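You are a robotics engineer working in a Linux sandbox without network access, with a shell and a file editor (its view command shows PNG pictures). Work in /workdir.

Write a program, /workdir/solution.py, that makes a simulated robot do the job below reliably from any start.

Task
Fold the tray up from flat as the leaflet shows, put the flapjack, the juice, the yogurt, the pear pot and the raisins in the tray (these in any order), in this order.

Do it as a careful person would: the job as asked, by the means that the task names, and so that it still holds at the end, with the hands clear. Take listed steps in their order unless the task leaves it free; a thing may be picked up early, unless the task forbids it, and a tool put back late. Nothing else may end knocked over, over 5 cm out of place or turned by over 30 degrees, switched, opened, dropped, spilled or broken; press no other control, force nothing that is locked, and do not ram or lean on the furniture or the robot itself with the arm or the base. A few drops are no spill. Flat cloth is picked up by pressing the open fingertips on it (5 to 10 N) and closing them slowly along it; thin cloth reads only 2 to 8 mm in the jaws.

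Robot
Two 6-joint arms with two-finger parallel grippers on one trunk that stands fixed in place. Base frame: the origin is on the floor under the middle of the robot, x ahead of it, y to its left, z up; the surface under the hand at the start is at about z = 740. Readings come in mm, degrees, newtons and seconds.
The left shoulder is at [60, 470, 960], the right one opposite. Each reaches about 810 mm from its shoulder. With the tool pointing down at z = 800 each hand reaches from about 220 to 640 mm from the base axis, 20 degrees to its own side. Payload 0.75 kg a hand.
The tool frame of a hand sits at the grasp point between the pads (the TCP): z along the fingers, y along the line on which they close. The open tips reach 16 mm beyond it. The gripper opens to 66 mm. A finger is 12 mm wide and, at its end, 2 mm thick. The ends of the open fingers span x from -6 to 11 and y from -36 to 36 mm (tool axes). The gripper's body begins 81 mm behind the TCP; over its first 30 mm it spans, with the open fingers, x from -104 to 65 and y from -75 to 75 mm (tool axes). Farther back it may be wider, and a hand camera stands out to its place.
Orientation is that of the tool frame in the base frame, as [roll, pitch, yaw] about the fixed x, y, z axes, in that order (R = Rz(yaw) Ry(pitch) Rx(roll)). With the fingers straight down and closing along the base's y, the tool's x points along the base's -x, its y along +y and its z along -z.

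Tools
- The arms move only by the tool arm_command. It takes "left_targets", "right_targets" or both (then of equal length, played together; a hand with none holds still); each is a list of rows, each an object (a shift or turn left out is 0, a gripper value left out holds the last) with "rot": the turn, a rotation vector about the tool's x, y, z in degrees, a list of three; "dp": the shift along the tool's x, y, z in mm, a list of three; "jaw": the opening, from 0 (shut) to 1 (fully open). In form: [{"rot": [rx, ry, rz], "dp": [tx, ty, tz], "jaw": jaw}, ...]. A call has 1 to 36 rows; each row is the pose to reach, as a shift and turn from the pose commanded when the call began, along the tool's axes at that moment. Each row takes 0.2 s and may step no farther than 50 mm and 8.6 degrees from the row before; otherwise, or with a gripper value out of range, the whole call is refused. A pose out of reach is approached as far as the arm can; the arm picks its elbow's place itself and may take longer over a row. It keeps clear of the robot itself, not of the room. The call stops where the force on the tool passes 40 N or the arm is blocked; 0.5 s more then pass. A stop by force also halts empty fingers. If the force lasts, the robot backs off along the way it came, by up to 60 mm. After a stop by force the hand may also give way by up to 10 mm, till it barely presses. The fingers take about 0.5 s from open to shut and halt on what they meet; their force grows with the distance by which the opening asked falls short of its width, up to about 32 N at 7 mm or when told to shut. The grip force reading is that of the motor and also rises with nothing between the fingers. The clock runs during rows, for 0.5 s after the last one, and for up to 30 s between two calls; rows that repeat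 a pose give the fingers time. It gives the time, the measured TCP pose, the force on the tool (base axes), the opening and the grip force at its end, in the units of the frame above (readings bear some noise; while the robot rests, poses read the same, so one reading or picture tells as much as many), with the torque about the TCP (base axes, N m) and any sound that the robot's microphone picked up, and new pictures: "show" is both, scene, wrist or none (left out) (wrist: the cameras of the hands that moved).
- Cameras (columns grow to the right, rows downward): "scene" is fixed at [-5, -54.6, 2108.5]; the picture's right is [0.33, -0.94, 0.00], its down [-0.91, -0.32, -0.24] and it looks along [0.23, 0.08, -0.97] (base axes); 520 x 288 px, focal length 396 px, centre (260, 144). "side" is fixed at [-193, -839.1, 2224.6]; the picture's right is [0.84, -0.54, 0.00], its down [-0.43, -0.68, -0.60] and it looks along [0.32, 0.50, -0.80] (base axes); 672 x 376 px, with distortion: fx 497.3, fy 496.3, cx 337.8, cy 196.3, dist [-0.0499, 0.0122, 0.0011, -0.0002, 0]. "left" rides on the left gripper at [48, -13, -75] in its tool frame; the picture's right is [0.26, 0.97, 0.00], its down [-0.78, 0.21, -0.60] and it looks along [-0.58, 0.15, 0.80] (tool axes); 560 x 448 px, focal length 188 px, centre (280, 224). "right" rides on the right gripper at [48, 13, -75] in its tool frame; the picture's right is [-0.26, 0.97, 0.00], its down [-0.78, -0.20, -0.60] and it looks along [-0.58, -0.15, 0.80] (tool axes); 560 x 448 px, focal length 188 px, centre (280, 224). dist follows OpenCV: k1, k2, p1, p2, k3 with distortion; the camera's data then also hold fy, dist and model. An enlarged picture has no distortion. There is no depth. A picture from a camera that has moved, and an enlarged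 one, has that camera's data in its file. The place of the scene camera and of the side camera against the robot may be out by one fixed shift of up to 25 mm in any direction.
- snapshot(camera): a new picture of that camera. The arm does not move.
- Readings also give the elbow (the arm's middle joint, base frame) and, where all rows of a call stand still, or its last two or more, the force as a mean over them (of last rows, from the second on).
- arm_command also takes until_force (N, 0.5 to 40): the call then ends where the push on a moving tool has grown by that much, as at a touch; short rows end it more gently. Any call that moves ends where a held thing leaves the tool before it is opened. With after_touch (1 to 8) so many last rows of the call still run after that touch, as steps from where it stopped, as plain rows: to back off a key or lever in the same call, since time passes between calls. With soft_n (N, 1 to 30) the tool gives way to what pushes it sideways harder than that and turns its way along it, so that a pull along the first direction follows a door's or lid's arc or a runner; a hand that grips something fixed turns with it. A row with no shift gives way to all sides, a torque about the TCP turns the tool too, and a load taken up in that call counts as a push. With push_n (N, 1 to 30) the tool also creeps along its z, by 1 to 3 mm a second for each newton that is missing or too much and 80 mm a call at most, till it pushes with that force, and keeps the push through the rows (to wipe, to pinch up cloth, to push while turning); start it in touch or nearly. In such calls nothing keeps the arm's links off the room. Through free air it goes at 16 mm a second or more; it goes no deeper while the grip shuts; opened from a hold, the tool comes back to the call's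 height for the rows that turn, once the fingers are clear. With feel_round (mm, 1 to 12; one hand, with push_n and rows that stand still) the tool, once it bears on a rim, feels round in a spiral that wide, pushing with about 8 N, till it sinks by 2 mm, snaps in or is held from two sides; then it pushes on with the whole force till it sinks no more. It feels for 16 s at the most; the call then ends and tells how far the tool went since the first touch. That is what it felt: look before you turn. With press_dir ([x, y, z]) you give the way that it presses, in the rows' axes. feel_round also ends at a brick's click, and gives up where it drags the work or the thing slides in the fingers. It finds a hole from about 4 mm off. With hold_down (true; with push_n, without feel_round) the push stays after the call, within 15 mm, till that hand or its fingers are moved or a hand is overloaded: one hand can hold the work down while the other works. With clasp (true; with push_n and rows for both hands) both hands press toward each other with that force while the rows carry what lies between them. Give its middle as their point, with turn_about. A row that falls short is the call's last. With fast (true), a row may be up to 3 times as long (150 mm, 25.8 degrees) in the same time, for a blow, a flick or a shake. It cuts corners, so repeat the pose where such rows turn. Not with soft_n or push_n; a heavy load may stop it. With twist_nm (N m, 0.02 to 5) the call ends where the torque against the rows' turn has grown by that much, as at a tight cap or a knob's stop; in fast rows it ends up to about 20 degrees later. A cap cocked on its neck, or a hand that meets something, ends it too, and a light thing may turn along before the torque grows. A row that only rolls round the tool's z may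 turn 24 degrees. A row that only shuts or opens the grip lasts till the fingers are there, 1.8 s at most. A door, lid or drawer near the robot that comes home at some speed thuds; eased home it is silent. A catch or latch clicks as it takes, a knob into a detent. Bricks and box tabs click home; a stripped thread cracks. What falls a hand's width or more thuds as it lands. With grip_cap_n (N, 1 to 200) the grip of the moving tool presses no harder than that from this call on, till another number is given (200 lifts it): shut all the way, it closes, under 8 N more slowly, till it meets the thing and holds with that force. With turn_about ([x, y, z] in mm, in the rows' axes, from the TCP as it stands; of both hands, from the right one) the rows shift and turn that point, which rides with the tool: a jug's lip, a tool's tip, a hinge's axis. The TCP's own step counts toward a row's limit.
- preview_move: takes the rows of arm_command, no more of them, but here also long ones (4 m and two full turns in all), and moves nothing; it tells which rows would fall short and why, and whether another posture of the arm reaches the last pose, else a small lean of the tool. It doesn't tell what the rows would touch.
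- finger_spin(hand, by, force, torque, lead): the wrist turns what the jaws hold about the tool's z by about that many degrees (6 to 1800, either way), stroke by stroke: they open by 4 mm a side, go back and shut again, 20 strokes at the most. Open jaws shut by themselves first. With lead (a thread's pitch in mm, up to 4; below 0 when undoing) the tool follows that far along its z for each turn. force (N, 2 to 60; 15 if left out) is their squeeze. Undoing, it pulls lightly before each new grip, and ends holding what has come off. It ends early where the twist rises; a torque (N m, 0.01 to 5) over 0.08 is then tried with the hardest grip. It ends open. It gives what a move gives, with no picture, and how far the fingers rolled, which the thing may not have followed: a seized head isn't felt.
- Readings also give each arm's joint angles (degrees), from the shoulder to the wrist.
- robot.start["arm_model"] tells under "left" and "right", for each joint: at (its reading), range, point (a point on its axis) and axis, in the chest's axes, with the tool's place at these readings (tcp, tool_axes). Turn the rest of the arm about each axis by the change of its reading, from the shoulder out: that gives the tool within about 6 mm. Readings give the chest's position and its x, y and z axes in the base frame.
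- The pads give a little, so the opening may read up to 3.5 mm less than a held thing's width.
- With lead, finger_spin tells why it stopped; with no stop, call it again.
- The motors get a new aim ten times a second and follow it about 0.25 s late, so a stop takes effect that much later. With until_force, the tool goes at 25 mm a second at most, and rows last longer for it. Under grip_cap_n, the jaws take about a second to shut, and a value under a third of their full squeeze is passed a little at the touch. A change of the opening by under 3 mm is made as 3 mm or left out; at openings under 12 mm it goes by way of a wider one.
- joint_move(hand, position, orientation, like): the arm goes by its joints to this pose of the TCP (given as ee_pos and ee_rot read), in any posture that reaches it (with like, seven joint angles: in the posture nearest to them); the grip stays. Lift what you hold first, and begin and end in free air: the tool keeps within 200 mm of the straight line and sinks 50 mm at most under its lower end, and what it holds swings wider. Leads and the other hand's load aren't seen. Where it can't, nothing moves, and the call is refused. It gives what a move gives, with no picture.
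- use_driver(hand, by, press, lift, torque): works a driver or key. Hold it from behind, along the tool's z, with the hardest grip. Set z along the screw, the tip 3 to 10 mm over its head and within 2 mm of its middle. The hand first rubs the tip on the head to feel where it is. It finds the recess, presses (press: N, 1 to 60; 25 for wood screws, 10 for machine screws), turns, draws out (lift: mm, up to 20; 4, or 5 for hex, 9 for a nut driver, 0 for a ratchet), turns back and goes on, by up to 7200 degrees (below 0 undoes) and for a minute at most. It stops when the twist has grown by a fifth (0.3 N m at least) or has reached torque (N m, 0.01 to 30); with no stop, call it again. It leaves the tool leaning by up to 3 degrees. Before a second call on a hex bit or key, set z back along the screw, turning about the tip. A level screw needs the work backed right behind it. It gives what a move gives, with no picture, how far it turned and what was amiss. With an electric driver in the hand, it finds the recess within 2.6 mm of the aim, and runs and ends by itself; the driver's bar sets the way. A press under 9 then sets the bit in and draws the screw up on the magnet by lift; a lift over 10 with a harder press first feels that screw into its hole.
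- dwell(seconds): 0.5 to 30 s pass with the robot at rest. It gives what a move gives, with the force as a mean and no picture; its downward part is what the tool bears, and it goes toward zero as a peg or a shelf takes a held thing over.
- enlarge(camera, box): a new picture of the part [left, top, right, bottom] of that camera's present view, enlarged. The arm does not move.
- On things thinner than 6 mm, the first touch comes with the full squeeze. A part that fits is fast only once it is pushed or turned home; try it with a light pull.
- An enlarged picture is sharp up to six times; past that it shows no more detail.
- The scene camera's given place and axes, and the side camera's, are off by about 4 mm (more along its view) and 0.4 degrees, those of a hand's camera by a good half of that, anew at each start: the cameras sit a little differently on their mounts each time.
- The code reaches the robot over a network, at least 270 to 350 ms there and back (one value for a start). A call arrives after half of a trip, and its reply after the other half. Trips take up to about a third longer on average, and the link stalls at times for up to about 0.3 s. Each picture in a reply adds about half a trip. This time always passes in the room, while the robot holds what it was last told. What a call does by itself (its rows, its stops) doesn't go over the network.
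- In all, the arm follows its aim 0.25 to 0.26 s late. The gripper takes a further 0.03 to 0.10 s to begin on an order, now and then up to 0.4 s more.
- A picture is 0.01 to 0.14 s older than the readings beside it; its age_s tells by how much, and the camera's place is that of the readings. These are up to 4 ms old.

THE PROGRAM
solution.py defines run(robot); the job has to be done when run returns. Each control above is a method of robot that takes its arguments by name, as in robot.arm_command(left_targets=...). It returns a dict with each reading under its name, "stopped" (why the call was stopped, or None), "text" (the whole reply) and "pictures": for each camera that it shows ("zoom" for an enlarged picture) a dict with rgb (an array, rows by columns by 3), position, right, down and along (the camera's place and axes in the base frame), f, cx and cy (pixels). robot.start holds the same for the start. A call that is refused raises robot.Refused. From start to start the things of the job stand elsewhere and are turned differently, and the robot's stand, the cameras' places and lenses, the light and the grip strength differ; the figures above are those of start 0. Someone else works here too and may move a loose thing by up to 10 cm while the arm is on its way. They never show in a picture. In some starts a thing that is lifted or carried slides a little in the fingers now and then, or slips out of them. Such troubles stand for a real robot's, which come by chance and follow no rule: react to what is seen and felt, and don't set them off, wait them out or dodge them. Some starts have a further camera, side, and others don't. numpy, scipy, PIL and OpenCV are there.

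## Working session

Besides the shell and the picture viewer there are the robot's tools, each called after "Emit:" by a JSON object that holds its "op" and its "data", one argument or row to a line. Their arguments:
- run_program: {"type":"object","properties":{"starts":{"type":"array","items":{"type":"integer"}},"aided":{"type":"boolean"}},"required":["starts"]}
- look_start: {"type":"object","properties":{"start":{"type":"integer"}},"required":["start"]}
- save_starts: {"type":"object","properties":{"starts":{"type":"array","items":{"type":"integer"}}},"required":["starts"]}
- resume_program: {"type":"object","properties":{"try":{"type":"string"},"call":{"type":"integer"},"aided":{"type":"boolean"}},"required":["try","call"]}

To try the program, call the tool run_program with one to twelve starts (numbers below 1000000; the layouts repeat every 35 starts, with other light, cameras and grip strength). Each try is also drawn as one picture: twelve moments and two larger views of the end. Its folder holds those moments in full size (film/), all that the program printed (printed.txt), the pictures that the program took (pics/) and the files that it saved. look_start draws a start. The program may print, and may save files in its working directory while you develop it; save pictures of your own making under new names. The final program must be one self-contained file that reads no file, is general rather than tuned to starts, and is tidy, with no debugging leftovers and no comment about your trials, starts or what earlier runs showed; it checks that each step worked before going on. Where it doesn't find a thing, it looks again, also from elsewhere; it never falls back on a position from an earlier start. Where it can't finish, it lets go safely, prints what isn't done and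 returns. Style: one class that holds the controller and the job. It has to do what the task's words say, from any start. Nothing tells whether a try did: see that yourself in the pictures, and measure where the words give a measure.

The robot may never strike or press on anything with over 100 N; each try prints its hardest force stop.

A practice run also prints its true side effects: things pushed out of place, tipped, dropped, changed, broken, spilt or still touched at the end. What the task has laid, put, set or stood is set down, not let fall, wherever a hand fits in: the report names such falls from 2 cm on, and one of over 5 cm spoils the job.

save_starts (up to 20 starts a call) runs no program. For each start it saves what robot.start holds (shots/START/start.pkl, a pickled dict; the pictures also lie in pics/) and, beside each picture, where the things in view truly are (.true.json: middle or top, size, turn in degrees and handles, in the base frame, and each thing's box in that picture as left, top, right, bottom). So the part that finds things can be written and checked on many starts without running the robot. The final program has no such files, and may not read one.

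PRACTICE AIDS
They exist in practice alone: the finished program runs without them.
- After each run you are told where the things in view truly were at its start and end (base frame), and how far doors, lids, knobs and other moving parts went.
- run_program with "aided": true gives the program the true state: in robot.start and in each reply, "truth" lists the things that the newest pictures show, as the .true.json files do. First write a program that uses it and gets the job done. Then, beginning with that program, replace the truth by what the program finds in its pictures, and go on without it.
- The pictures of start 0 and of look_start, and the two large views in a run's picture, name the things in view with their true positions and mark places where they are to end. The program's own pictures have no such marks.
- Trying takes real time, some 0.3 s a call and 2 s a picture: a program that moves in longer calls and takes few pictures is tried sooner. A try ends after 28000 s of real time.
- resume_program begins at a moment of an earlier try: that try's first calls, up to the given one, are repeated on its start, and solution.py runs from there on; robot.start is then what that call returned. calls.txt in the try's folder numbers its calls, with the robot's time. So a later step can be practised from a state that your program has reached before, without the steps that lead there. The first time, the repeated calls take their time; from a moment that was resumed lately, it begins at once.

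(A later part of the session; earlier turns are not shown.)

```bash
cd /workdir && cat src/e_fold.py src/g_job.py dev/g3.py dev/hooks.py
```

```text
    # ---------------------------------------------------------------- folding the tray

    def spot(self, hand, x, y, z):
        """A point of the tray frame, with x counted toward the hand's own end."""
        return self.tray.centre + self.way(hand, x, y, z)

    def way(self, hand, x, y, z):
        return about_z(self.tray.yaw) @ [SIDE[hand] * x, y, z]

    def stance(self, hand, lean_x=0.0, lean_y=0.0, camera=0.0):
        """The tool leaning toward the hand's own end and toward Y, its camera at that bearing."""
        return axes(-self.way(hand, tan(lean_x), tan(lean_y), 1), self.way(hand, cos(camera), sin(camera), 0))

    def hold_down(self, hand, x, y):
        """Presses the tray's floor on the table, the hand leaning away from the other end."""
        R = self.stance(hand, 25, 0, 180)
        self.steer(hand)
        self.jump(hand, self.spot(hand, x + 35, y, 170), R)
        self.move(hand, goal(self.spot(hand, x, y, 60), R, 24), goal(self.spot(hand, x, y, 14)), free=True)
        self.move(hand, goal(self.spot(hand, x, y, 5)), goal(push=-19 * UP), step=3)

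    def let_go(self, hand):
        self.move(hand, goal(push=np.zeros(3)), goal(self.aimed(hand) + 60 * UP),
                  goal(self.aimed(hand) + self.way(hand, 120, 0, 190)))
        self.stand_by(hand)

    def stand_by(self, hand):
        """Brings the hand to its place above its end of the tray, from where its camera sees it."""
        self.steer(hand)
        if self.arms[hand].jaw < OPENING:
            self.grip(hand, OPENING)
        self.jump(hand, self.spot(hand, 235, 0, 225), self.stance(hand, 30, 0, -90))

    def peel(self, hand, pivot, edge, y, rise, tool_rise):
        """Lifts a flat panel by the friction of one pad on its edge, far enough to leave it raised."""
        out, R = self.way(hand, 1, 0, 0), self.stance(hand, 3.5, 0, -90)
        self.steer(hand, R, out)
        self.move(hand, goal(self.spot(hand, edge + 8, y, 100), R, OPENING), goal(self.spot(hand, edge + 8, y, 14)), free=True)
        self.move(hand, goal(self.spot(hand, edge + 8, y, 6)), free=True)
        self.move(hand, goal(self.spot(hand, edge + 6, y, -2)), goal(self.spot(hand, edge, y, -2)), goal(push=-4 * out), step=3)
        self.note("peel in", hand)
        axis, hinge = np.cross(out, UP), self.spot(hand, pivot, y, 1.4)
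        arc = [goal(hinge + turn(a * axis) @ ((edge - pivot) * out - 1.5 * UP), turn(a * tool_rise / rise * axis) @ R,
                    push=-4 * turn(a * axis) @ out) for a in np.linspace(0, rise, 13)[1:]]
        self.move(hand, *arc)
        self.note("peel up", hand)
        self.move(hand, goal(push=np.zeros(3)), goal(self.aimed(hand) + 20 * out + 15 * UP), goal(self.aimed(hand) + 20 * out + 60 * UP))

    def start_wall(self, hand, s):
        """Pinches the raised ear across its edges and turns it, and the wall with it, about the wall's crease."""
        R = self.stance(hand, camera=-2.5 * s)
        self.steer(hand)
        self.move(hand, goal(self.spot(hand, 150, 101.5 * s, 70), R, OPENING), goal(self.spot(hand, 150, 101.5 * s, 30)), free=True)
        self.move(hand, goal(self.spot(hand, 150, 101.5 * s, 4.5)), goal(jaw=0), goal(), goal(), step=6)
        self.note("pinch", hand)
        hinge, grip = self.spot(hand, 150, 76.5 * s, 1.4), self.aimed(hand)
        axis = np.cross(self.way(hand, 0, s, 0), UP)
        arc = [goal(hinge + turn(a * axis) @ (grip - hinge), turn(a * axis) @ R) for a in np.linspace(0, 50, 16)]
        self.move(hand, *arc[1:])
        self.note("turned", hand)
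        self.move(hand, goal(jaw=56), goal(), *arc[14:5:-1], goal(arc[6][0] + 70 * UP))

    def raise_wall(self, hand, s, start):
        """Pushes the wall upright, straightens its ear, which would block it, and folds it well over."""
        def behind(a):
            r, below = (53.3, 12) if a < 80 else (41, 0)
            y, z = 76.5 + r * cos(a) + 1.5 * sin(a), 1.4 + r * sin(a) - 1.5 * cos(a)
            return goal(self.spot(hand, 92, s * (y - below / 6), max(z - below, 5)),
                        push=self.way(hand, 0, -s * sin(a), min(cos(a), 0)) * np.interp(a, [90, 130], [0, 3]))
        R = self.stance(hand, 18, 8 * s)
        self.steer(hand, R, self.way(hand, 0, s, 0))
        outside = 76.5 + 53.3 * cos(start) + 13
        self.move(hand, goal(self.spot(hand, 92, s * outside, 85), R, OPENING),
                  goal(self.spot(hand, 92, s * outside, max(53.3 * sin(start) - 14, 6))), free=True)
        self.note("behind", hand)
        self.move(hand, *map(behind, np.arange(start, 88, 8)), behind(88), step=15)
        self.note("upright", hand)
        fork = [goal(self.spot(hand, 95, s * np.interp(a, [0, 60], [80, 84]), 41), self.stance(hand, 12, 0, s * a)) for a in (20, 60, 100)]
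        self.move(hand, *fork)
        self.note("fork", hand)
        self.move(hand, *fork[1::-1], goal(behind(88)[0], self.stance(hand, 18, 12 * s)))
        self.move(hand, *map(behind, np.linspace(96, 148, 8)), step=15)
        self.note("over", hand)
        self.wait(10)
        self.move(hand, *map(behind, np.linspace(140, 60, 9)), goal(self.spot(hand, 110, s * 110, 110)), step=15)

    def fold_ear(self, hand, s):
        """Sweeps the ear of a standing wall far enough round that it stays across the tray."""
        def beside(a):
            return goal(self.spot(hand, 110 + 52 * cos(a), s * (82 - 52 * sin(a)), 32))
        self.steer(hand)
        self.move(hand, goal(beside(-38)[0] + 70 * UP, self.stance(hand, 20), 0), beside(-38), free=True)
        self.move(hand, *map(beside, np.linspace(-25, 130, 14)))
        self.note("ear over", hand)
        self.wait(2)
        self.move(hand, *map(beside, np.linspace(120, 55, 6)), goal(beside(55)[0] + 70 * UP))

    def raise_end(self, hand):
        """Curls the end flap up with one fingertip, gets under its outer wall and pushes that upright."""
        def around(pivot, r, a):
            return goal(self.spot(hand, pivot + r * cos(a), 0, 1.4 + r * sin(a)))
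        R = self.stance(hand, 27, 0, -90)
        self.steer(hand, R, self.way(hand, 1, 0, 0))
        self.move(hand, goal(self.spot(hand, 238, 0, 70), R, OPENING), goal(self.spot(hand, 238, 0, 12)), free=True)
        self.move(hand, goal(self.spot(hand, 234, 0, 5)), goal(self.spot(hand, 220, 0, 5)), step=8)
        self.note("under", hand)
        self.move(hand, *(around(170, r, a) for r, a in zip(np.linspace(48, 36, 10), np.linspace(12, 100, 10))))
        self.note("curled", hand)
        self.move(hand, around(170, 30, 60), around(170, 18, 25), step=10)
        self.note("low", hand)
        self.move(hand, *(around(113.2, r, a) for r, a in ((66, 5), (58, 9), (50, 15), (44, 24))), step=8)
        self.note("under2", hand)
        self.move(hand, *(around(115, 41, a) for a in np.linspace(32, 96, 9)))
        self.note("end up", hand)
        self.wait(5)
        self.move(hand, *(around(115, 41, a) for a in np.linspace(85, 35, 6)), goal(self.spot(hand, 200, 0, 45)),
                  goal(self.spot(hand, 215, 0, 140)))

    def roll_end(self, hand):
        """Rolls the inner wall over the ears with one finger, then pinches it shut and bears down on it."""
        def finger(x, z, lean, opening=OPENING):
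            R = self.stance(hand, lean, 0, -90)
            return goal(self.spot(hand, x + opening / 2 * cos(lean), 0, z - opening / 2 * sin(lean)), R, opening)
        self.steer(hand)
        self.move(hand, finger(205, 125, 50), finger(195, 72, 50), free=True)
        self.move(hand, finger(160, 72, 50), finger(135, 80, 50), finger(110, 85, 50), step=15)
        self.move(hand, finger(90, 84, 50), finger(75, 76, 50), finger(72, 66, 41), finger(70, 54, 29),
                  finger(72, 42, 17), finger(77, 31, 7), finger(80, 18, 0, 60), finger(82, 8, 0, 55), step=7, angle=4)
        self.note("low", hand)
        self.squeeze(hand, goal(self.spot(hand, 109.8, 0, 8), jaw=0), goal(), goal())
        self.note("pinched", hand)
        self.move(hand, goal(self.tip(hand), push=-24 * UP), goal(), goal(), goal(push=-3 * UP))
        self.note("down", hand)
        self.move(hand, goal(jaw=40), goal(), goal(push=np.zeros(3)), goal(self.spot(hand, 108, 0, 80)))
        self.note("off", hand)

    def press_top(self, hand):
        """Presses on the rolled wall so that its tabs go right down into their slots."""
        self.steer(hand)
        self.move(hand, goal(self.spot(hand, 109, 0, 85), self.stance(hand), OPENING), goal(self.spot(hand, 109, 0, 68)), free=True)
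        self.move(hand, goal(self.spot(hand, 109, 0, 57)), goal(push=-20 * UP), *[goal()] * 6, step=3)
        self.note("pressed", hand)
        self.move(hand, goal(push=np.zeros(3)), goal(self.spot(hand, 109, 0, 100)))

    def squeeze(self, hand, *way):
        """A move with closing jaws. The robot breaks it off when card yields, so it is taken up again."""
        for _ in range(4):
            try:
                return self.move(hand, *way, step=7, angle=4)
            except Setback:
                if "left the tool" not in (self.reply["stopped"] or ""):
                    raise
                self.move(OTHER[hand], goal(push=-19 * UP))

    # ---------------------------------------------------------------- the job

    def working_pose(self):
        """Where both hands can work on the tray, between the robot's base plate and the leaflet."""
        leaflet = self.back[np.abs(self.back[:, 1] + 45) < 230, 0].min()
        return np.array([np.clip(leaflet - 172, 380, 398), -45, -90])

    def work_room(self, pose):
        return [block(*corners, np.r_[pose[:2], TABLE], about_z(pose[2])) for corners in WORK_ROOM]

    def slide_room(self, pose):
        """What the blank sweeps on its way to this pose."""
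        return [block((-x, -y, 0), (x, y, 200), np.r_[on_way[:2], TABLE], about_z(on_way[2]))
                for on_way in np.linspace(np.r_[self.tray.centre[:2], self.tray.yaw], pose, 8) for x, y in ((186, 133), (231, 81))]

    def find_blank(self, hand):
        """Measures the flat blank's pose anew."""
        blank = tray_shape({})
        for variant in (0, 1, 1):
            view = self.look_at(hand, self.tray.centre, 330, variant)
            rough, _ = search(view, "tray", blank, self.tray.centre[:2], 130, self.tray.yaw + np.arange(-48, 49, 3), 5)
            pose, _, quality = fit("tray", lambda x: [(view, placed(blank, *x))], rough, np.array([20, 20, 5]), (14, 8, 4, 3))
            if quality > 0.5:
                return self.set_tray(pose)
        raise Setback("the flat tray is not where it was")

    def slide_blank(self, pose):
        """Presses a fingertip of each hand on the blank and slides it to the pose."""
        poses, ways = np.linspace(np.r_[self.tray.centre[:2], self.tray.yaw], pose, 6), {}
        for hand, s in SIDE.items():
            for along, lean in ((65, 25), (95, 35), (140, 35), (200, 35)):
                R = axes([0, s * tan(lean), -1], [0, s, 0])
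                way = [np.r_[on_way[:2], TABLE] + about_z(on_way[2]) @ [s * along, 0, 5] for on_way in poses]
                if max(self.strain(hand, tip - R @ TIPS, R, 0, [], 0) for tip in way) < 8:
                    break
            self.steer(hand)
            self.jump(hand, self.above(hand, way[0] - 60 * R[:, 2], R), R)
            self.move(hand, goal(way[0] - 60 * R[:, 2], R, 4), goal(way[0] + 10 * UP), free=True)
            ways[hand] = way
        self.move_together({hand: [goal(way[0]), goal(push=-10 * UP)] for hand, way in ways.items()}, step=3)
        self.move_together({hand: [goal(tip, push=4 * unit(way[-1] - way[0]) - 10 * UP) for tip in way[1:]]
                            for hand, way in ways.items()}, step=10)
        self.note("slid", "right")
        self.move_together({hand: [goal(push=-10 * UP), goal(push=np.zeros(3)), goal(way[-1] + 40 * UP)] for hand, way in ways.items()})
        self.set_tray(pose)
        self.rest("left")
        self.rise("right")
        self.find_blank("right")
def prep(j):
    for h in SIDE: j.rest(h)
    views=j.survey(FOODS,j.calibrate(),4); j.map_table(views); pose=j.working_pose()
    print('tray',j.tray,j.truth('scene').get('tray'),'pose',pose,'views',len(views),'t',j.reply['t']); j.save('survey')
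    j.clear_room(j.work_room(pose)+j.slide_room(pose)); j.save('clear')
    for k in range(3):
        j.slide_blank(pose); t=j.truth('right').get('tray',{}); print('slid',j.tray.centre,j.tray.yaw,t.get('centre'),t.get('yaw'),'t',j.reply['t'])
        if np.all(np.abs(np.r_[j.tray.centre[:2],j.tray.yaw]-pose)<[6,12,3]): break
    j.rest('right'); j.save('slid')
def exp(j):
    prep(j); h='right'; I=j.cheat_inspect
    for s in (1,-1):
        j.hold_down('left',5,-20*s); I(h,'start')
        j.peel(h,110,182.5,97*s,45,30); I(h,'peeled'); j.start_wall(h,s); I(h,'started'); j.raise_wall(h,s,20); I(h,'raised')
        if s==1: j.let_go('left')
    for s in (1,-1): j.fold_ear(h,s); I(h,'ear')
    j.let_go('left'); j.save('walls'); j.hold_down('right',30,0); h='left'; I(h)
    for s in (1,-1): j.fold_ear(h,s); I(h,'ear')
    for h in('left','right'):
        if h=='right': j.let_go('right'); j.save('leftend'); j.hold_down('left',30,0); I(h)
        j.peel(h,169.7,224.5,0,65,18); I(h,'peeled'); j.raise_end(h); I(h,'raised'); j.roll_end(h); I(h,'rolled'); j.press_top(h); I(h,'pressed')
    j.let_go('left'); j.save('folded')


# ======================================================================= development hooks
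import pickle, os, sys
from scipy.spatial import cKDTree
np.set_printoptions(precision=1, suppress=True, linewidth=200, legacy='1.25')
_print=print
def print(*a):
    if os.environ.get('FAKE'): return _print(*a)
    with open('dbg.txt','a') as f: _print(*a,file=f)
CAL={31:{'right':[0.52,0.87,-1.27,-2.19,1.68,2.36],'left':[0.27,0.54,-1.13,-1.75,1.87,-1.23]},
     4:{'right':[-1.99,-0.6,0.45,4.73,0.25,2.78],'left':[1.58,-0.89,1.71,-1.86,-3.89,-4.34]}}
def _box(lo,hi,d=9):
    g=np.stack(np.meshgrid(*[np.linspace(a,b,max(2,int((b-a)/d)+1)) for a,b in zip(lo,hi)]),-1).reshape(-1,3)
    return g[np.any((g==lo)|(g==hi),1)]
def _cloud(hand,jaw):
    P=[_box((-20,-76,-100),(20,76,-75)),_box((-25,-30,-200),(25,30,-100)),_box((-104,-22,-150),(-60,22,-105)),_box((-60,-12,-140),(-25,12,-115)),
       _box((40,0,-100),(65,26,-72))*[1,SIDE[hand],1]]
    for z in np.linspace(16,-75,12):
        w=min(5.5+(16-z)*.32,22); t=min(2+(16-z)*.44,30)
        P+=[np.array([[2.5+a*w,s*(jaw/2+b*t),z] for a in(-1,0,1) for b in(0,1) for s in(1,-1)])]
    return np.vstack(P)
def _body(hand,p,R,jaw):
    q=inverse(hand,p,R); s=SIDE[hand]; A=about_z(s*q[0])@about_y(q[1]); e=np.array([60,-470*s,960.])+A@[59.6,0,300]; w=p-200*R[:,2]
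    ring=np.array([[cos(a),sin(a),0] for a in range(0,360,45)])*27@(A@about_y(q[2])).T
    return np.vstack([p+_cloud(hand,jaw)@R.T]+[e+(w-e)*u+ring for u in np.linspace(0,1.05,25)])
def true_folds(T):
    flip=abs(wrap(T['tray']['yaw']+90))>90; F={}
    g=lambda n:T.get('tray '+n,{}).get('now',0)
    for s in(1,-1):
        w='back' if (s==1)!=flip else 'front'; F['wall',s]=g(w+' wall')
        for h in SIDE:
            e=OTHER[h] if flip else h; F['ear',h,s]=g(f'{e} {w} ear'); F['outer',h]=g(e+' outer wall'); F['top',h]=g(e+' wall top'); F['inner',h]=g(e+' inner wall')
    return F
def short(n): return ''.join(w[0] for w in n.replace('tray ','').split())
class Counter:
    def __init__(s,r,n): s.r=r; s.n=n; s.log=[]; s.start=r.start; s.Refused=r.Refused
    def __getattr__(s,k):
        def f(**kw):
            s.n+=1; rep=getattr(s.r,k)(**kw)
            if k in('snapshot','enlarge'): s.log.append((s.n,k,kw,rep))
            for ln in rep.get('text','').split('\n'):
                if any(w in ln for w in('out of reach','stopped','sound','heard','click')): print('   !!',s.n,ln[:220])
            return rep
        return f
class Dev(TrayPacker):
    quiet=False
    def setup(s): 
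        if hasattr(TrayPacker,'setup'): super().setup()
        s.heard=''; s.known={}; s.worst={}
    def note_view(s,view,seen,quality,pairs): print('view',view.camera,view.joints,seen,round(quality,2),len(pairs.share),pairs.sought)
    def note_plan(s,name,plan):
        g=plan.grasp; print('PLAN',name,g.hand,'w',g.width,'lean',round(np.degrees(np.arccos(-g.R[2,2]))),'gcost',round(g.cost),'cost',round(plan.cost),'from',s.foods[name].position,'to',plan.middle,'spin',round(plan.spin),'lift',plan.lift,'t',s.reply['t'])
    def note_food(s,name,hand):
        t=s.truth(hand).get(name,{}) if not s.quiet else {}; f=s.foods[name]; print('  seen',name,f.position,round(bearing(f.R[:,0])),round(f.R[2,2],1),round(f.score,2),'true',t.get('centre'),t.get('yaw'),t.get('tilt'))
    def true_folds(s):
        return true_folds(s.known)
    def cheat_inspect(s,hand,tag=''):
        s.stand_by(hand); v=s.look(hand); s.known.update({t['name']:t for t in s.robot.log[-1][3].get('truth',[])}); s.truth('scene'); F=s.true_folds(); sh=tray_shape(F)
        x,_,q=fit('tray',lambda x:[(v,placed(sh,*x))],np.r_[s.tray.centre[:2],s.tray.yaw],np.array([10,10,3]),(14,8,4,3)); s.set_tray(x); s.tray.folds=F
        t=s.known['tray']; print('INSPECT',tag,hand,s.robot.n-1,x,round(q,2),t['centre'],t['yaw'],[round(F[k]) for k in sorted(F,key=str)],'t',s.reply['t'])
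    def cheat_cal(s,st):
        for h in SIDE: s.arms[h].offsets=np.array(CAL[st][h]); s.resync(h)
    def truth(s,*cams):
        out={}
        for c in cams: out.update({t['name']:t for t in s.robot.snapshot(camera=c).get('truth',[])})
        s.known.update(out); return out
    def cheat_tray(s,*cams):
        t=s.truth(*cams) if cams else {t['name']:t for t in s.robot.start['truth']}
        if 'tray' not in t: t=s.truth('side','scene')
        t=t['tray']; s.flip=abs(wrap(t['yaw']+90))>90
        s.tray=SimpleNamespace(centre=np.array([*t['centre'][:2],TABLE]),yaw=wrap(t['yaw']+90,180)-90)
    def note(s,tag,hand):
        if s.quiet: return
        if tag in('over','around','held','low','down') and sys._getframe(1).f_code.co_name=='carry':
            R=s.true_pose(hand)[1]; e=s.tip(hand)-s.aimed(hand); return print(f'{s.robot.n:3d} {tag:7s} err',e,'y',round(e@R[:,1],1),'z',round(s.tip(hand)[2]-TABLE,1),'w',s.reply[hand+'_grip_width'],s.reply[hand+'_finger_force'])
        t=s.truth(hand); s.robot.log.pop(); A=about_z(s.tray.yaw).T; m=np.array([SIDE[hand],1,1])
        tr=t.get('tray')
        print(f'{s.robot.n:3d} {tag:9s}',hand[0],'tip',m*(A@(s.tip(hand)-s.tray.centre)),'err',m*(A@(s.tip(hand)-s.aimed(hand))),'F',m*(A@s.reply[hand+'_ft_force']),'w',s.reply[hand+'_grip_width'],
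              ' '.join(f"{short(n)}={v['now']:.0f}" for n,v in sorted(t.items()) if abs(v.get('now',0))>1),(tr['centre'],tr['yaw'],tr['tilt']) if tr else '')
    def lead(s,hand,rows,free):
        o=OTHER[hand]; tree=cKDTree(_body(o,*s.arms[o].aim,s.arms[o].jaw)); who=sys._getframe(2).f_code.co_name
        f=sys._getframe(1)
        while f.f_code.co_name in('move','move_together','<dictcomp>'): f=f.f_back
        who=f.f_code.co_name
        for p,R,j,_ in rows:
            q=inverse(hand,p,R)
            if q is None: continue
            B=_body(hand,p,R,j); d=tree.query(B)[0].min(); far=B[np.linalg.norm(B-p-R@TIPS,axis=1)>60]
            plate=np.min(np.hypot(np.maximum(B[:,0]-170,0),np.maximum(B[:,2]-833,0)))
            v=np.array([d,far[:,2].min()-TABLE,plate,np.min(np.minimum(q-RANGE[:,0],RANGE[:,1]-q)),q[4],606-np.linalg.norm(p-200*R[:,2]-[60,-470*SIDE[hand],960])])
            if os.environ.get('FAKE'): s.__dict__.setdefault('swept',[]).append(B)
            k=(who,hand); s.worst[k]=np.minimum(s.worst.get(k,v),v)
        return super().lead(hand,rows,free)
    def report(s):
        print('clearances: hands table plate joint q5 reach')
        for k,v in s.worst.items(): print('  ',k,np.round(v))
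        np.save('/tmp/swept.npy',np.vstack(s.swept))
    def save(s,name):
        d={k:v for k,v in s.__dict__.items() if k not in('robot','reply')}; d['reply']={k:v for k,v in s.reply.items() if k!='pictures'}
        pickle.dump((s.robot.n,d),open(f'ck_{name}.pkl','wb')); print('== checkpoint',name,'call',s.robot.n)
    def load(s,run,name):
        s.robot.n,d=pickle.load(open(f'/workdir/runs/{run}/ck_{name}.pkl','rb')); s.__dict__.update(d); s.worst={}
    def view(s,*cams,half=260):
        for c in cams:
            pic=s.robot.start['pictures'].get(c) or s.robot.snapshot(camera=c)['pictures'][c]; d=s.tray.centre+30*UP-pic['position']; z=d@pic['along']
            u,v=pic['cx']+pic['f']*(d@pic['right'])/z,pic['cy']+pic['f']*(d@pic['down'])/z; k=half*pic['f']/z; H,W=pic['rgb'].shape[:2]
            s.robot.enlarge(camera=c,box=[int(max(0,u-k*W/H)),int(max(0,v-k)),int(min(W,u+k*W/H)),int(min(H,v+k))])
def run(robot):
    job=Dev(Counter(robot,0))
    try: exp(job)
    except Setback as e: print('SETBACK',e); _print('SETBACK',e)
    finally:
        if os.environ.get('FAKE'): job.report()
        else: pickle.dump((robot.start,job.robot.log),open('log.pkl','wb'))
```

```bash
cd /workdir && cat src/f_foods.py; cat tools_truth.py dev/replay.py; ls /tmp/*.py; ls start0/pics shots | head -60
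```

```text
    # ---------------------------------------------------------------- handling the foods

    def obstacles(self, held):
        blocks = [block(*PLATE)]
        for name, food in self.foods.items():
            if name != held:
                half = np.array(FOODS[name].size) / 2
                blocks.append(block(-half, half, food.position, food.R, half[0] if FOODS[name].profile else 0))
        if self.tray.folds:
            blocks += [block(*wall, self.tray.centre, about_z(self.tray.yaw)) for wall in WALLS]
        return blocks

    def clearance(self, points, blocks):
        """The least distance of the points from the blocks and from the leaflet, which leans back."""
        ahead = points[:, 0] - tan(LEAFLET_LEAN) * (points[:, 2] - TABLE)
        far = ahead > self.back[:, 0].min() - 30
        gaps = np.hypot(np.maximum(self.back[:, 0] - ahead[far, None], 0) * cos(LEAFLET_LEAN), self.back[:, 1] - points[far, 1:2])
        return min(distance(points, blocks), gaps.min(initial=30) - 5)

    def strain(self, hand, p, R, opening, blocks, margin):
        """What speaks against this pose of the hand, as a cost; infinite if it is unusable."""
        q = self.solve(hand, p, R, margin=5)
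        if q is None or q[4] < 12 or q[2] < 25 or self.solve(hand, p + 70 * UP, R) is None:
            return np.inf
        points = p + hand_points(hand, opening) @ R.T
        gap = self.clearance(points, blocks)
        if gap < 2.5 or points[hand_points(hand, opening)[:, 2] < -60, 2].min() < TABLE + 20:
            return np.inf
        return 4 * max(margin - gap, 0) + 0.5 * max(55 - q[2], 0) + 0.5 * max(15 - np.abs(q[:, None] - RANGE).min(), 0)

    def pick_pose(self, name, grasp):
        """The TCP pose of a grasp on the food as it lies now, the fingertips just clear of the ground."""
        food = self.foods[name]
        R, p = food.R @ grasp.R, food.position + grasp.height * food.R[:, 2]
        lowest = (p + finger(1, OPENING)[::3] @ R.T)[:, 2].min()
        return p + max(self.ground(food.position) + 3 - lowest, 0) * UP, R

    def ground(self, point):
        """The height of the table, or of the tray's floor, under the point."""
        x, y, _ = (point - self.tray.centre) @ about_z(self.tray.yaw)
        return TABLE + 2.8 * (abs(x) < 105 and abs(y) < 75)

    def grasps(self, name):
        """The best grasp, in the food's own frame, for each hand, lean and width."""
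        kind, food, blocks, best = FOODS[name], self.foods[name], self.obstacles(name), {}
        height = kind.grip - kind.size[2] / 2
        for hand in SIDE:
            for heading in range(0, 360, 15 if kind.profile else 90):
                for lean in range(-50, 51, 10):
                    width = kind.size[heading % 180 == 0]
                    grasp = SimpleNamespace(hand=hand, width=width, opening=min(width + 24, OPENING),
                                            R=about_z(heading) @ axes(-UP, [-1, 0, 0]) @ about_y(lean),
                                            height=height if food.R[2, 2] > 0.9 else min(height, 8))
                    p, R = self.pick_pose(name, grasp)
                    if width < OPENING - 8 and R[2, 2] < -cos(55) and abs(R[2, 1]) < 0.1:
                        grasp.cost = (self.strain(hand, p, R, grasp.opening, blocks, 16) + 0.5 * abs(lean)
                                      + 0.8 * (width - kind.size[1]) + 0.03 * abs(p[1] + 470 * SIDE[hand]))
                        if grasp.cost < best.get((hand, lean, width), (np.inf,))[0]:
                            best[hand, lean, width] = grasp.cost, grasp
        return [grasp for _, grasp in best.values()]

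    def route(self, name, grasp, middle, spin):
        """TCP poses that take the held food level from its place to `middle`, upright and turned by `spin`."""
        food, (p, R) = self.foods[name], self.pick_pose(name, grasp)
        righting = np.cross(food.R[:, 2], UP)
        righting = righting / (np.linalg.norm(righting) + 1e-9) * np.degrees(np.arccos(np.clip(food.R[2, 2], -1, 1)))
        steps = max(np.linalg.norm(middle - food.position) / 25, abs(spin) / 15, np.linalg.norm(righting) / 15)
        poses = []
        for u in np.linspace(0, 1, int(steps) + 2):
            turned = about_z(u * spin) @ turn(u * righting)
            poses.append((food.position + u * (middle - food.position) + turned @ (p - food.position), turned @ R))
        return poses

    def least_lift(self, name, grasp, poses, blocks):
        """The lowest lift at which hand and food pass clear all along these poses; None if there is none."""
        food, (p, R) = self.foods[name], poses[0]
        load = np.vstack([hand_points(grasp.hand, grasp.width), (food.position + food_points(name) @ food.R.T - p) @ R])
        for lift in range(25, 130, 10):
            swept = np.vstack([p + lift * UP + load @ R.T for p, R in poses])
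            if swept[:, 2].min() > TABLE + 18 and self.clearance(swept, blocks) > 14:
                joints = [self.solve(grasp.hand, p + lift * UP, R, margin=4) for p, R in poses]
                if all(q is not None and q[4] > 8 for q in joints) and np.abs(np.diff(joints, axis=0)).max() < 40:
                    return lift
                break
        return None

    def plan(self, name, spots):
        """The cheapest way to take the food to one of the spots, each a cost, a place and the allowed yaws."""
        kind, food, blocks = FOODS[name], self.foods[name], self.obstacles(name)
        options, best = [], SimpleNamespace(cost=np.inf)
        for grasp in self.grasps(name):
            upright = self.route(name, grasp, food.position, 0)[-1]
            yaw = bearing((upright[1] @ grasp.R.T)[:, 0])
            for cost, place, yaws in spots:
                spins = np.arange(-270, 271, 15) if kind.profile or not yaws else \
                    [wrap(wanted - yaw, 180) + half for wanted in yaws for half in (-180, 0, 180)]
                options += [(grasp.cost + cost + 0.05 * abs(spin), grasp, upright, place, spin) for spin in spins]
        for cost, grasp, (p, R), place, spin in sorted(options, key=lambda option: option[0])[:12000]:
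            if cost >= best.cost:
                break
            middle = np.r_[place[:2], self.ground(place) + kind.size[2] / 2]
            p, R = middle + about_z(spin) @ (p - food.position), about_z(spin) @ R
            cost += self.strain(grasp.hand, p, R, min(grasp.width + 10, OPENING), blocks, 10)
            if cost < best.cost:
                gap = distance(middle + food_points(name) @ (R @ grasp.R.T).T, blocks)
                cost += 4 * max(10 - gap, 0) if gap > 3 else np.inf
            if cost < best.cost:
                lift = self.least_lift(name, grasp, self.route(name, grasp, middle, spin), blocks)
                if lift and cost + 0.12 * (lift - 25) < best.cost:
                    best = SimpleNamespace(cost=cost + 0.12 * (lift - 25), grasp=grasp, middle=middle, spin=spin, lift=lift)
        if best.cost == np.inf:
            raise Setback(f"there is no safe way to move the {name}")
        return best

    def still_there(self, name, hand):
        """Looks at the food again and tells whether it is where the plan has it."""
        before = self.foods[name]
        if not self.recognise(name, [self.look(hand)]):
            self.rest(hand)
            self.survey([name])
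            if name not in self.foods:
                raise Setback(f"the {name} is not in sight")
            return False
        now = self.foods[name]
        if FOODS[name].profile and now.R[:, 2] @ before.R[:, 2] > 0.999:
            now.R = before.R
        elif not FOODS[name].profile and np.trace(now.R @ before.R.T) < 1:
            now.R = about_z(180) @ now.R
        return np.linalg.norm(now.position - before.position) < 10 and np.linalg.norm(turn_vector(now.R @ before.R.T)) < 8

    def approach(self, name, spots):
        """Brings a hand just above the food, following it if it has been moved; gives the plan."""
        for _ in range(6):
            plan = self.plan(name, spots)
            hand, food = plan.grasp.hand, self.foods[name]
            p, R = self.pick_pose(name, plan.grasp)
            tip, top = p + R @ TIPS, (food.position + food_points(name) @ food.R.T)[:, 2].max()
            self.use(hand)
            self.rise(hand)
            self.jump(hand, self.above(hand, tip, R), R)
            if self.still_there(name, hand):
                self.move(hand, goal(self.above(hand, tip, R), R), goal(np.r_[tip[:2], top + 22]), free=True)
                if self.still_there(name, hand):
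                    return plan
            self.rise(hand)
        raise Setback(f"the {name} does not stay in one place")

    def above(self, hand, tip, R):
        """The place at a safe height over the tip, drawn toward the shoulder if the arm is too short there."""
        inward = unit(np.r_[60 - tip[0], -470 * SIDE[hand] - tip[1], 0])
        places = [np.r_[tip[:2], TABLE + SAFE_HEIGHT] + back * inward for back in range(0, 100, 10)]
        return next((place for place in places if self.solve(hand, place - R @ TIPS, R) is not None), places[0])

    def rise(self, hand):
        """Takes the empty hand straight up to a safe height and opens it."""
        self.steer(hand)
        tip, R = self.aimed(hand), self.arms[hand].aim[1]
        if tip[2] < TABLE + SAFE_HEIGHT - 15:
            self.move(hand, goal(push=np.zeros(3)), goal(tip + min(60, TABLE + SAFE_HEIGHT - tip[2]) * UP), goal(self.above(hand, tip, R)))
        if self.arms[hand].jaw < OPENING:
            self.grip(hand, OPENING)

    def carry(self, name, spots):
        """Picks the food up and sets it down upright on one of the spots."""
        plan = self.approach(name, spots)
        grasp, hand = plan.grasp, plan.grasp.hand
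        tips = [(p + R @ TIPS, R) for p, R in self.route(name, grasp, plan.middle, plan.spin)]
        (pick, R), place = tips[0], tips[-1][0]
        self.note_plan(name, plan)
        self.move(hand, goal(np.r_[pick[:2], self.aimed(hand)[2] - 14], R, grasp.opening), free=True, step=10)
        self.note("over", hand)
        self.move(hand, goal(pick), step=12)
        self.note("around", hand)
        width = self.grip(hand, 0, FOODS[name].squeeze)
        self.note("held", hand)
        try:
            if not grasp.width - 10 < width < grasp.width + 4:
                raise Setback(f"the {name} is not squarely between the fingers")
            place = place + (self.tip(hand)[2] - pick[2]) * UP
            self.move(hand, goal(pick + 10 * UP), *(goal(tip + plan.lift * UP, R) for tip, R in tips), free=True, step=20)
            self.move(hand, goal(place + 12 * UP), free=True, step=15)
            self.note("low", hand)
            self.move(hand, goal(place - 1.5 * UP), step=4)
            self.note("down", hand)
            self.foods[name].position, self.foods[name].R = plan.middle, tips[-1][1] @ grasp.R.T
        finally:
            self.grip(hand, min(grasp.width + 10, OPENING))
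            self.rise(hand)
        self.still_there(name, hand)
        self.note_food(name, hand)

    def in_the_way(self, name, position, room):
        half = np.array(FOODS[name].size) / 2
        return distance(np.array([[*position[:2], TABLE + 2 * half[2]], [*position[:2], TABLE]]), room) - np.hypot(*half[:2]) < 10

    def clear_room(self, room):
        """Moves every food that stands in these blocks to a bare place nearby, the tallest first."""
        for name in 2 * list(FOODS)[::-1]:
            if name in self.foods and self.in_the_way(name, self.foods[name].position, room):
                others = self.obstacles(name)
                spots = sorted(((0.04 * np.linalg.norm(place - self.foods[name].position) + 0.3 * max(100 - distance(place[None], others), 0), place, None)
                                for place in self.bare if place[0] < 540 and not self.in_the_way(name, place, room)), key=lambda spot: spot[0])
                self.carry(name, spots[:60:2])
import json,glob,numpy as np,pickle
def truth(i):
    d={}
    for f in glob.glob(f'shots/{i}/pics/*.true.json'):
        for t in json.load(open(f))['things']: d[t['name']]=t
    return d
if __name__=='__main__':
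  for i in range(35):
    d=truth(i); s=pickle.load(open(f'shots/{i}/start.pkl','rb'))
    t=d['tray']
    print(i,'tray',t['centre'],t['size'],t['yaw'],'|',' '.join(f"{n[:4]}({d[n]['centre'][0]:.0f},{d[n]['centre'][1]:.0f},{d[n]['yaw']:.0f})" if n in d else n+'?' for n in ['flapjack','juice','yogurt','pear pot','raisins']), list(s['pictures']), np.round(s['pictures']['scene']['position']), s['pictures']['scene']['f'])
  print(sorted({n for i in range(35) for n in truth(i)}))
  for n in ['flapjack','juice','yogurt','pear pot','raisins','tray inside']:
    print(n,{tuple(truth(i)[n]['size']) for i in range(35) if n in truth(i)})
import sys,glob,pickle,time
exec(''.join(open(f).read() for f in sorted(glob.glob('/workdir/src/*.py'))).replace('self.setup()','pass'))
np.set_printoptions(precision=1, suppress=True, linewidth=200, legacy="1.25")
class Rep:
    def snapshot(s,camera): return s.cur
def replay(run,ck='cal'):
    st,log=pickle.load(open(f'/workdir/runs/{run}/log.pkl','rb')); r=Rep(); r.start=st
    n,d=pickle.load(open(f'/workdir/runs/{run}/ck_{ck}.pkl','rb'))
    j=TrayPacker.__new__(TrayPacker); j.robot=r; j.__dict__.update(d); V=[]; T={}
    for n,k,kw,rep in log:
        T.update({t['name']:t for t in rep.get('truth',[])})
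        if k=='snapshot' and kw['camera'] in SIDE:
            r.cur=rep; h=kw['camera']; j.arms[h].jaw=rep.get(h+'_grip_width',66); v=j.look(h); v.n=n; v.rgb=rep['pictures'][h]['rgb']; v.truth={t['name']:t for t in rep.get('truth',[])}; V.append(v)
    return j,V,T
def draw(v,parts,col=(255,255,0),im=None,k=2):
    if im is None: im=cv2.resize(v.rgb,None,fx=k,fy=k,interpolation=cv2.INTER_CUBIC)
    for p in parts: cv2.polylines(im,[cv2.convexHull((((np.clip(project(v,p),-1e4,1e4)+.5)*k-.5)*16).astype(np.int32))],1,col,1,16,4)
    return im
def grid(ims,cols,f='/workdir/v/m.png'):
    while len(ims)%cols: ims.append(ims[0]*0)
    cv2.imwrite(f,np.vstack([np.hstack(ims[i:i+cols]) for i in range(0,len(ims),cols)])[...,::-1])
/tmp/lay.py
/tmp/t1.py
/tmp/t2.py
/tmp/t3.py
/tmp/t4.py
/tmp/t5.py
/tmp/t6.py
/tmp/t7.py
/tmp/t8.py
/tmp/t9.py
shots:
0
1
10
11
12
13
14
15
16
17
18
19
2
20
21
22
23
24
25
26
27
28
29
3
30
31
32
33
34
4
5
6
7
8
9

start0/pics:
000_left.json
000_left.png
000_right.json
000_right.png
000_scene.json
000_scene.png
000_side.json
000_side.png
```

```bash
cd /workdir && ls runs/047_start27 && tail -32 runs/047_start27/dbg.txt; echo; tail -12 runs/047_start23/dbg.txt; echo; tail -5 runs/047_start15/dbg.txt; python3 tools_truth.py | cut -c1-200 | head -36
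```

```text
calls.txt
ck_clear.pkl
ck_slid.pkl
ck_survey.pkl
dbg.txt
film.png
log.pkl
printed.txt
solution.py
 64 low     err [-0.5  0.2 -0.3] y -0.3 z 82.4 w 47.3 6.6
 65 down    err [ 0.1 -0.6  1.1] y 0.6 z 70.3 w 47.3 6.8
  seen juice [279.4 379.3 792.5] 99 1.0 0.79 true [285.0, 379.0, 792.0] -81.0 0
PLAN raisins left w 24 lean 0 gcost 6 cost 11 from [351.3 270.7 776. ] to [400. 380. 776.] spin 0 lift 25 t 115.9
 75 over    err [ 0.9  0.9 -0.7] y -1.3 z 79.3 w 47.6 0.1
 76 around  err [0.3 0.1 0.8] y -0.3 z 42.8 w 47.6 0.0
 77 held    err [-0.4  0.3 -0.8] y 0.2 z 41.2 w 23.4 8.7
 79 low     err [0.2 1.2 0.7] y -0.8 z 53.9 w 23.4 8.3
 80 down    err [-0.1  0.2  1. ] y -0.0 z 40.7 w 23.4 8.6
  seen raisins [400.4 380.2 776. ] 120 1.0 0.96 true [405.0, 381.0, 776.0] 121.0 0
PLAN pear pot right w 56 lean 0 gcost 0 cost 6 from [ 364.1 -458.5  764. ] to [ 500. -520.  764.] spin 0 lift 25 t 142.3
 91 over    err [-1.1  0.4 -0.7] y 0.5 z 55.3 w 66.0 0.1
 92 around  err [ 0.8 -0.5  1. ] y -0.5 z 27.0 w 66.0 0.0
 93 held    err [ 0.  -0.5 -0.6] y -0.5 z 25.4 w 51.5 9.0
 95 low     err [-0.   0.5 -0.5] y 0.5 z 36.9 w 51.5 8.6
 96 down    err [0.  1.7 1.6] y 1.7 z 25.5 w 51.5 8.5
  seen pear pot [ 500.4 -518.6  764. ] 2 1.0 0.94 true [506.0, -517.0, 764.0] 58.0 0
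== checkpoint clear call 100
107 slid      r tip [-118.5   68.2    5.1] err [-2.2  1.2  0.1] F [ 2.  -1.1 11.3] w 3.9  ([408.0, -76.0, 741.0], -79.0, 0)
slid [404.1 -77.4 740. ] -79.04568725040376 [409.0, -76.0, 741.0] -79.0 t 191.0
123 slid      r tip [37.  -9.5  5.3] err [6.2 2.7 0.3] F [ 8.2  0.3 15.6] w 3.9  ([404.0, -49.0, 741.0], -83.0, 0)
slid [399.7 -48.8 740. ] -83.14352216114582 [404.0, -48.0, 741.0] -83.0 t 219.4
139 slid      r tip [ 63.  -14.2   5.6] err [ 2.4 -5.2  0.6] F [-1.3  8.3  6.2] w 4.9  ([403.0, -47.0, 741.0], -83.0, 0)
slid [399.1 -48.1 740. ] -83.73186304077603 [404.0, -47.0, 741.0] -83.0 t 247.4
== checkpoint slid call 149
INSPECT start right 154 [397.8 -45.3 -83.8] 0.66 [402.0, -44.0, 741.0] -84.0 [0, 0, 0, 0, 0, 0, 0, 0, 0, 0, 0, 0] t 259.6
159 peel in   r tip [179.9  99.4   2.7] err [-2.6  2.4  4.7] F [ 5.9 -0.8 -1. ] w 66.0  ([402.0, -43.0, 741.0], -83.0, 0)
161 peel up   r tip [155.   93.6  43.3] err [-7.3 -3.4 -8.3] F [ 5.6 -8.1  0.4] w 65.8  ([402.0, -43.0, 741.0], -83.0, 0)
INSPECT peeled right 164 [397.7 -44.3 -83.6] 0.68 [402.0, -43.0, 741.0] -83.0 [0, 0, 0, 1, 0, 0, 0, 0, 0, 0, 0, 0] t 274.6
168 pinch     r tip [152.7 102.    1.6] err [ 2.7  0.5 -2.9] F [-0.2  1.3  2.7] w 43.4  ([401.0, -43.0, 741.0], -83.0, 0)
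   !! 169 stopped in row 6 (right hand): the held thing left the tool; the commanded pose is now the measured one
SETBACK a move ended early: stopped in row 6 (right hand): the held thing left the tool; the commanded pose is now the measured one

PLAN raisins left w 24 lean 0 gcost 5 cost 8 from [324.6 308.5 776. ] to [280. 260. 776.] spin 0 lift 25 t 129.6
 86 over    err [0.7 0.2 1.1] y -0.7 z 81.1 w 48.1 0.0
 87 around  err [ 0.4 -0.7  0.9] y -0.1 z 42.9 w 48.1 0.1
 88 held    err [-0.7 -0.1 -1.3] y 0.7 z 40.7 w 23.6 7.2
 90 low     err [ 0.1 -0.3  0.5] y 0.1 z 53.2 w 23.6 7.5
 91 down    err [0.6 0.2 1.4] y -0.6 z 40.6 w 23.6 7.9
  seen raisins [280.9 261.2 776. ] 112 1.0 0.93 true [283.0, 259.0, 776.0] 112.0 0
== checkpoint clear call 96
103 slid      r tip [ 17.  -31.5   4. ] err [-2.8 -4.9 -1. ] F [3.7 7.  5. ] w 4.4  ([402.0, -53.0, 741.0], 122.0, 0)
slid [402.9 -50.5 740. ] -57.863945206029484 [404.0, -53.0, 741.0] 122.0 t 174.6
   !! 118 stopped in row 2 (left hand): the force on the tool passed its limit at 40 N (the readings are from after the stop); the commanded pose is now the measured one
SETBACK a move ended early: stopped in row 2 (left hand): the force on the tool passed its limit at 40 N (the readings are from after the stop); the commanded pose is now the measured one

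 56 held    err [-0.6 -2.1 -1.3] y 1.2 z 70.7 w 37.3 7.1
 58 low     err [-1.1  1.9 -0.1] y 0.5 z 82.7 w 37.3 7.9
 59 down    err [ 0.5 -0.2  1.2] y -0.4 z 70.4 w 37.3 7.4
  seen juice [380.7 382.  792.5] 107 1.0 0.79 true [384.0, 378.0, 792.0] -75.0 0
SETBACK there is no safe way to move the raisins
0 tray [395.0, -49.0, 741.0] [226.0, 153.0, 3.0] -124.0 | flap(586,-163,88) juic(325,346,179) yogu(283,-332,152) pear(494,-319,117) rais(524,276,59) ['scene', 'right', 'left', 'side'] [  -5.  -55. 210
1 tray [399.0, -75.0, 741.0] [226.0, 153.0, 3.0] -62.0 | flap(432,-434,78) juic(460,288,140) yogu(666,-229,173) pear(323,-331,-133) rais(444,427,57) ['scene', 'right', 'left', 'side'] [ 155.  -31. 183
2 tray [395.0, -61.0, 741.0] [226.0, 153.0, 3.0] 97.0 | flap(547,-313,25) juic(374,277,-137) yogu(382,-321,-11) pear(268,-413,18) rais(218,156,-76) ['scene', 'right', 'left', 'side'] [  88. -132. 1687
3 tray [478.0, -33.0, 741.0] [226.0, 153.0, 3.0] 85.0 | flap(598,-297,-132) juic(630,300,-84) yogu(706,-280,161) pear(446,-354,-98) rais(599,230,-77) ['scene', 'right', 'left', 'side'] [ 618.  223. 18
4 tray [399.0, 8.0, 741.0] [226.0, 153.0, 3.0] -87.0 | flap(351,-295,160) juic(362,314,-126) yogu(421,-471,13) pear(466,-293,93) rais(253,297,-20) ['scene', 'right', 'left', 'side'] [ 208. -333. 1707.
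5 tray [327.0, -17.0, 741.0] [226.0, 153.0, 3.0] 116.0 | flap(391,-387,-19) juic(474,324,-51) yogu(297,-251,-6) pear(543,-258,-171) rais(379,352,166) ['scene', 'right', 'left', 'side'] [ 508.  142. 21
6 tray [443.0, 39.0, 741.0] [226.0, 153.0, 3.0] 114.0 | flap(592,-248,30) juic(400,371,-29) yogu(706,-302,65) pear(402,-343,-86) rais(562,336,-74) ['scene', 'right', 'left', 'side'] [ 232.  -69. 1896.
7 tray [423.0, -91.0, 741.0] [226.0, 153.0, 3.0] 72.0 | flap(472,-526,-112) juic(259,2,63) yogu(494,-342,45) pear(297,-388,-168) rais(246,323,156) ['scene', 'right', 'left', 'side'] [  83.  -88. 1775.
8 tray [475.0, -3.0, 741.0] [226.0, 153.0, 3.0] -95.0 | flap(619,-372,-35) juic(363,219,77) yogu(607,-282,-3) pear(489,-328,-107) rais(471,314,115) ['scene', 'right', 'left', 'side'] [  62. -237. 1845
9 tray [331.0, -100.0, 741.0] [226.0, 153.0, 3.0] 95.0 | flap(598,-344,9) juic(283,174,173) yogu(336,-348,49) pear(424,-430,-29) rais(500,271,-16) ['scene', 'right', 'left', 'side'] [ 264.  -26. 2097.
10 tray [332.0, -153.0, 741.0] [226.0, 153.0, 3.0] -71.0 | flap(410,-604,141) juic(473,258,-134) yogu(235,-479,126) pear(358,-448,140) rais(380,284,-159) ['scene', 'right', 'left', 'side'] [ 338. -357
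11 tray [281.0, -92.0, 741.0] [226.0, 153.0, 3.0] -105.0 | flap(446,-327,150) juic(417,224,81) yogu(295,-381,-62) pear(423,-514,51) rais(338,216,-173) ['scene', 'right', 'left', 'side'] [-110.  -13. 2
12 tray [372.0, -11.0, 741.0] [226.0, 153.0, 3.0] -86.0 | flap(521,-274,59) juic(460,353,61) yogu(543,-3,-131) pear(437,-279,-81) rais(302,339,8) ['scene', 'right', 'left', 'side'] [ 193.  -90. 1754.]
13 tray [483.0, -32.0, 741.0] [226.0, 153.0, 3.0] -88.0 | flap(406,-369,130) juic(372,257,19) yogu(612,-283,-141) pear(333,-54,161) rais(631,182,12) ['scene', 'right', 'left', 'side'] [ 505.  -55. 177
14 tray [407.0, -75.0, 741.0] [226.0, 153.0, 3.0] 75.0 | flap(542,-423,-111) juic(407,271,146) yogu(424,-357,31) pear(505,-327,62) rais(335,229,23) ['scene', 'right', 'left', 'side'] [ 591.    0. 1744
15 tray [326.0, -91.0, 741.0] [226.0, 153.0, 3.0] -94.0 | flap(516,-149,-21) juic(393,282,-75) yogu(266,-418,-125) pear(388,-432,-44) rais(208,176,-131) ['scene', 'right', 'left', 'side'] [  13. -131.
16 tray [460.0, -167.0, 741.0] [226.0, 153.0, 3.0] -96.0 | flap(638,-347,40) juic(474,314,172) yogu(616,-134,-76) pear(311,-385,154) rais(559,127,62) ['scene', 'right', 'left', 'side'] [ 151.   62. 17
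17 tray [372.0, -16.0, 741.0] [226.0, 153.0, 3.0] 71.0 | flap(545,-374,-80) juic(459,252,32) yogu(430,-411,13) pear(311,-308,85) rais(232,223,-48) ['scene', 'right', 'left', 'side'] [ -13. -106. 2032.
18 tray [297.0, -120.0, 741.0] [226.0, 153.0, 3.0] -60.0 | flap(319,-422,-154) juic(482,217,-105) yogu(421,-480,32) pear(525,-228,-6) rais(518,18,20) ['scene', 'right', 'left', 'side'] [ 172. -228. 17
19 tray [448.0, -37.0, 741.0] [226.0, 153.0, 3.0] -94.0 | flap(368,-350,151) juic(297,285,-144) yogu(599,-158,28) pear(498,-467,61) rais(263,116,47) ['scene', 'right', 'left', 'side'] [ 296. -359. 175
20 tray [442.0, -29.0, 741.0] [226.0, 153.0, 3.0] -75.0 | flap(656,-207,21) juic(299,339,-116) yogu(344,-278,60) pear(607,-385,50) rais(501,314,-119) ['scene', 'right', 'left', 'side'] [  94. -406. 18
21 tray [495.0, 23.0, 741.0] [226.0, 153.0, 3.0] -75.0 | flap(654,-282,-169) juic(393,293,-29) yogu(574,-377,99) pear(435,-371,51) rais(492,333,133) ['scene', 'right', 'left', 'side'] [ 284. -221. 175
22 tray [353.0, -89.0, 741.0] [226.0, 153.0, 3.0] -91.0 | flap(492,-375,-85) juic(315,308,17) yogu(609,-227,-33) pear(291,-379,122) rais(599,-131,11) ['scene', 'right', 'left', 'side'] [ 232.  -70. 17
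23 tray [402.0, -79.0, 741.0] [226.0, 153.0, 3.0] 139.0 | flap(542,-415,174) juic(473,291,-93) yogu(330,-370,-162) pear(334,-514,-144) rais(327,307,113) ['scene', 'right', 'left', 'side'] [  73.  -79.
24 tray [436.0, -202.0, 741.0] [226.0, 153.0, 3.0] -90.0 | flap(611,-512,-115) juic(348,199,-65) yogu(592,-320,-169) pear(277,-439,44) rais(339,90,-152) ['scene', 'right', 'left', 'side'] [ 136. -114.
25 tray [432.0, -184.0, 741.0] [226.0, 153.0, 3.0] -74.0 | flap(586,-434,-108) juic(438,199,-11) yogu(535,-538,129) pear(388,-462,-121) rais(361,227,111) ['scene', 'right', 'left', 'side'] [ 112. -331
26 tray [312.0, 46.0, 741.0] [226.0, 153.0, 3.0] 121.0 | flap(462,-390,-115) juic(256,324,-117) yogu(373,-301,-154) pear(247,-363,123) rais(468,292,138) ['scene', 'right', 'left', 'side'] [ 106.   44.
27 tray [409.0, -243.0, 741.0] [226.0, 153.0, 3.0] -57.0 | flap(380,-602,102) juic(230,170,-96) yogu(260,-460,-173) pear(370,-457,58) rais(356,271,121) ['scene', 'right', 'left', 'side'] [ 132. -220. 
28 tray [427.0, -76.0, 741.0] [226.0, 153.0, 3.0] -98.0 | flap(416,-440,-109) juic(307,143,-55) yogu(473,-553,-52) pear(626,-411,-124) rais(410,251,-27) ['scene', 'right', 'left', 'side'] [  92. -465.
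29 tray [452.0, -85.0, 741.0] [226.0, 153.0, 3.0] -84.0 | flap(586,-369,67) juic(607,260,30) yogu(689,-225,-146) pear(366,-298,-88) rais(362,374,109) ['scene', 'right', 'left', 'side'] [ 203. -105. 18
30 tray [378.0, -102.0, 741.0] [226.0, 153.0, 3.0] -129.0 | flap(543,-347,-123) juic(311,243,73) yogu(369,-400,2) pear(284,-362,47) rais(397,166,-141) ['scene', 'right', 'left', 'side'] [  39. -141. 1
31 tray [396.0, -55.0, 741.0] [226.0, 153.0, 3.0] -91.0 | flap(475,-439,65) juic(430,334,59) yogu(352,-473,-104) pear(301,-353,-169) rais(366,260,171) ['scene', 'right', 'left', 'side'] [ 166. -151. 1
32 tray [285.0, -130.0, 741.0] [226.0, 153.0, 3.0] -73.0 | flap(539,-403,31) juic(392,244,32) yogu(213,-368,-95) pear(288,-408,90) rais(526,3,-126) ['scene', 'right', 'left', 'side'] [ 201.  126. 1900
33 tray [290.0, 9.0, 741.0] [226.0, 153.0, 3.0] -99.0 | flap(495,-312,-114) juic(513,278,46) yogu(227,-267,-60) pear(569,-149,41) rais(398,282,-75) ['scene', 'right', 'left', 'side'] [  69.   -8. 1723
34 tray [351.0, -39.0, 741.0] [226.0, 153.0, 3.0] 74.0 | flap(409,-350,-175) juic(550,323,-14) yogu(509,-356,-141) pear(501,-273,12) rais(483,254,94) ['scene', 'right', 'left', 'side'] [  71.   -8. 20
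['disposables pack', 'flapjack', 'juice', 'leaflet', 'pear pot', 'raisins', 'tray', 'tray back wall', 'tray front wall', 'tray inside', 'tray left back ear', 'tray left front ear', 'tray left inner wa
```

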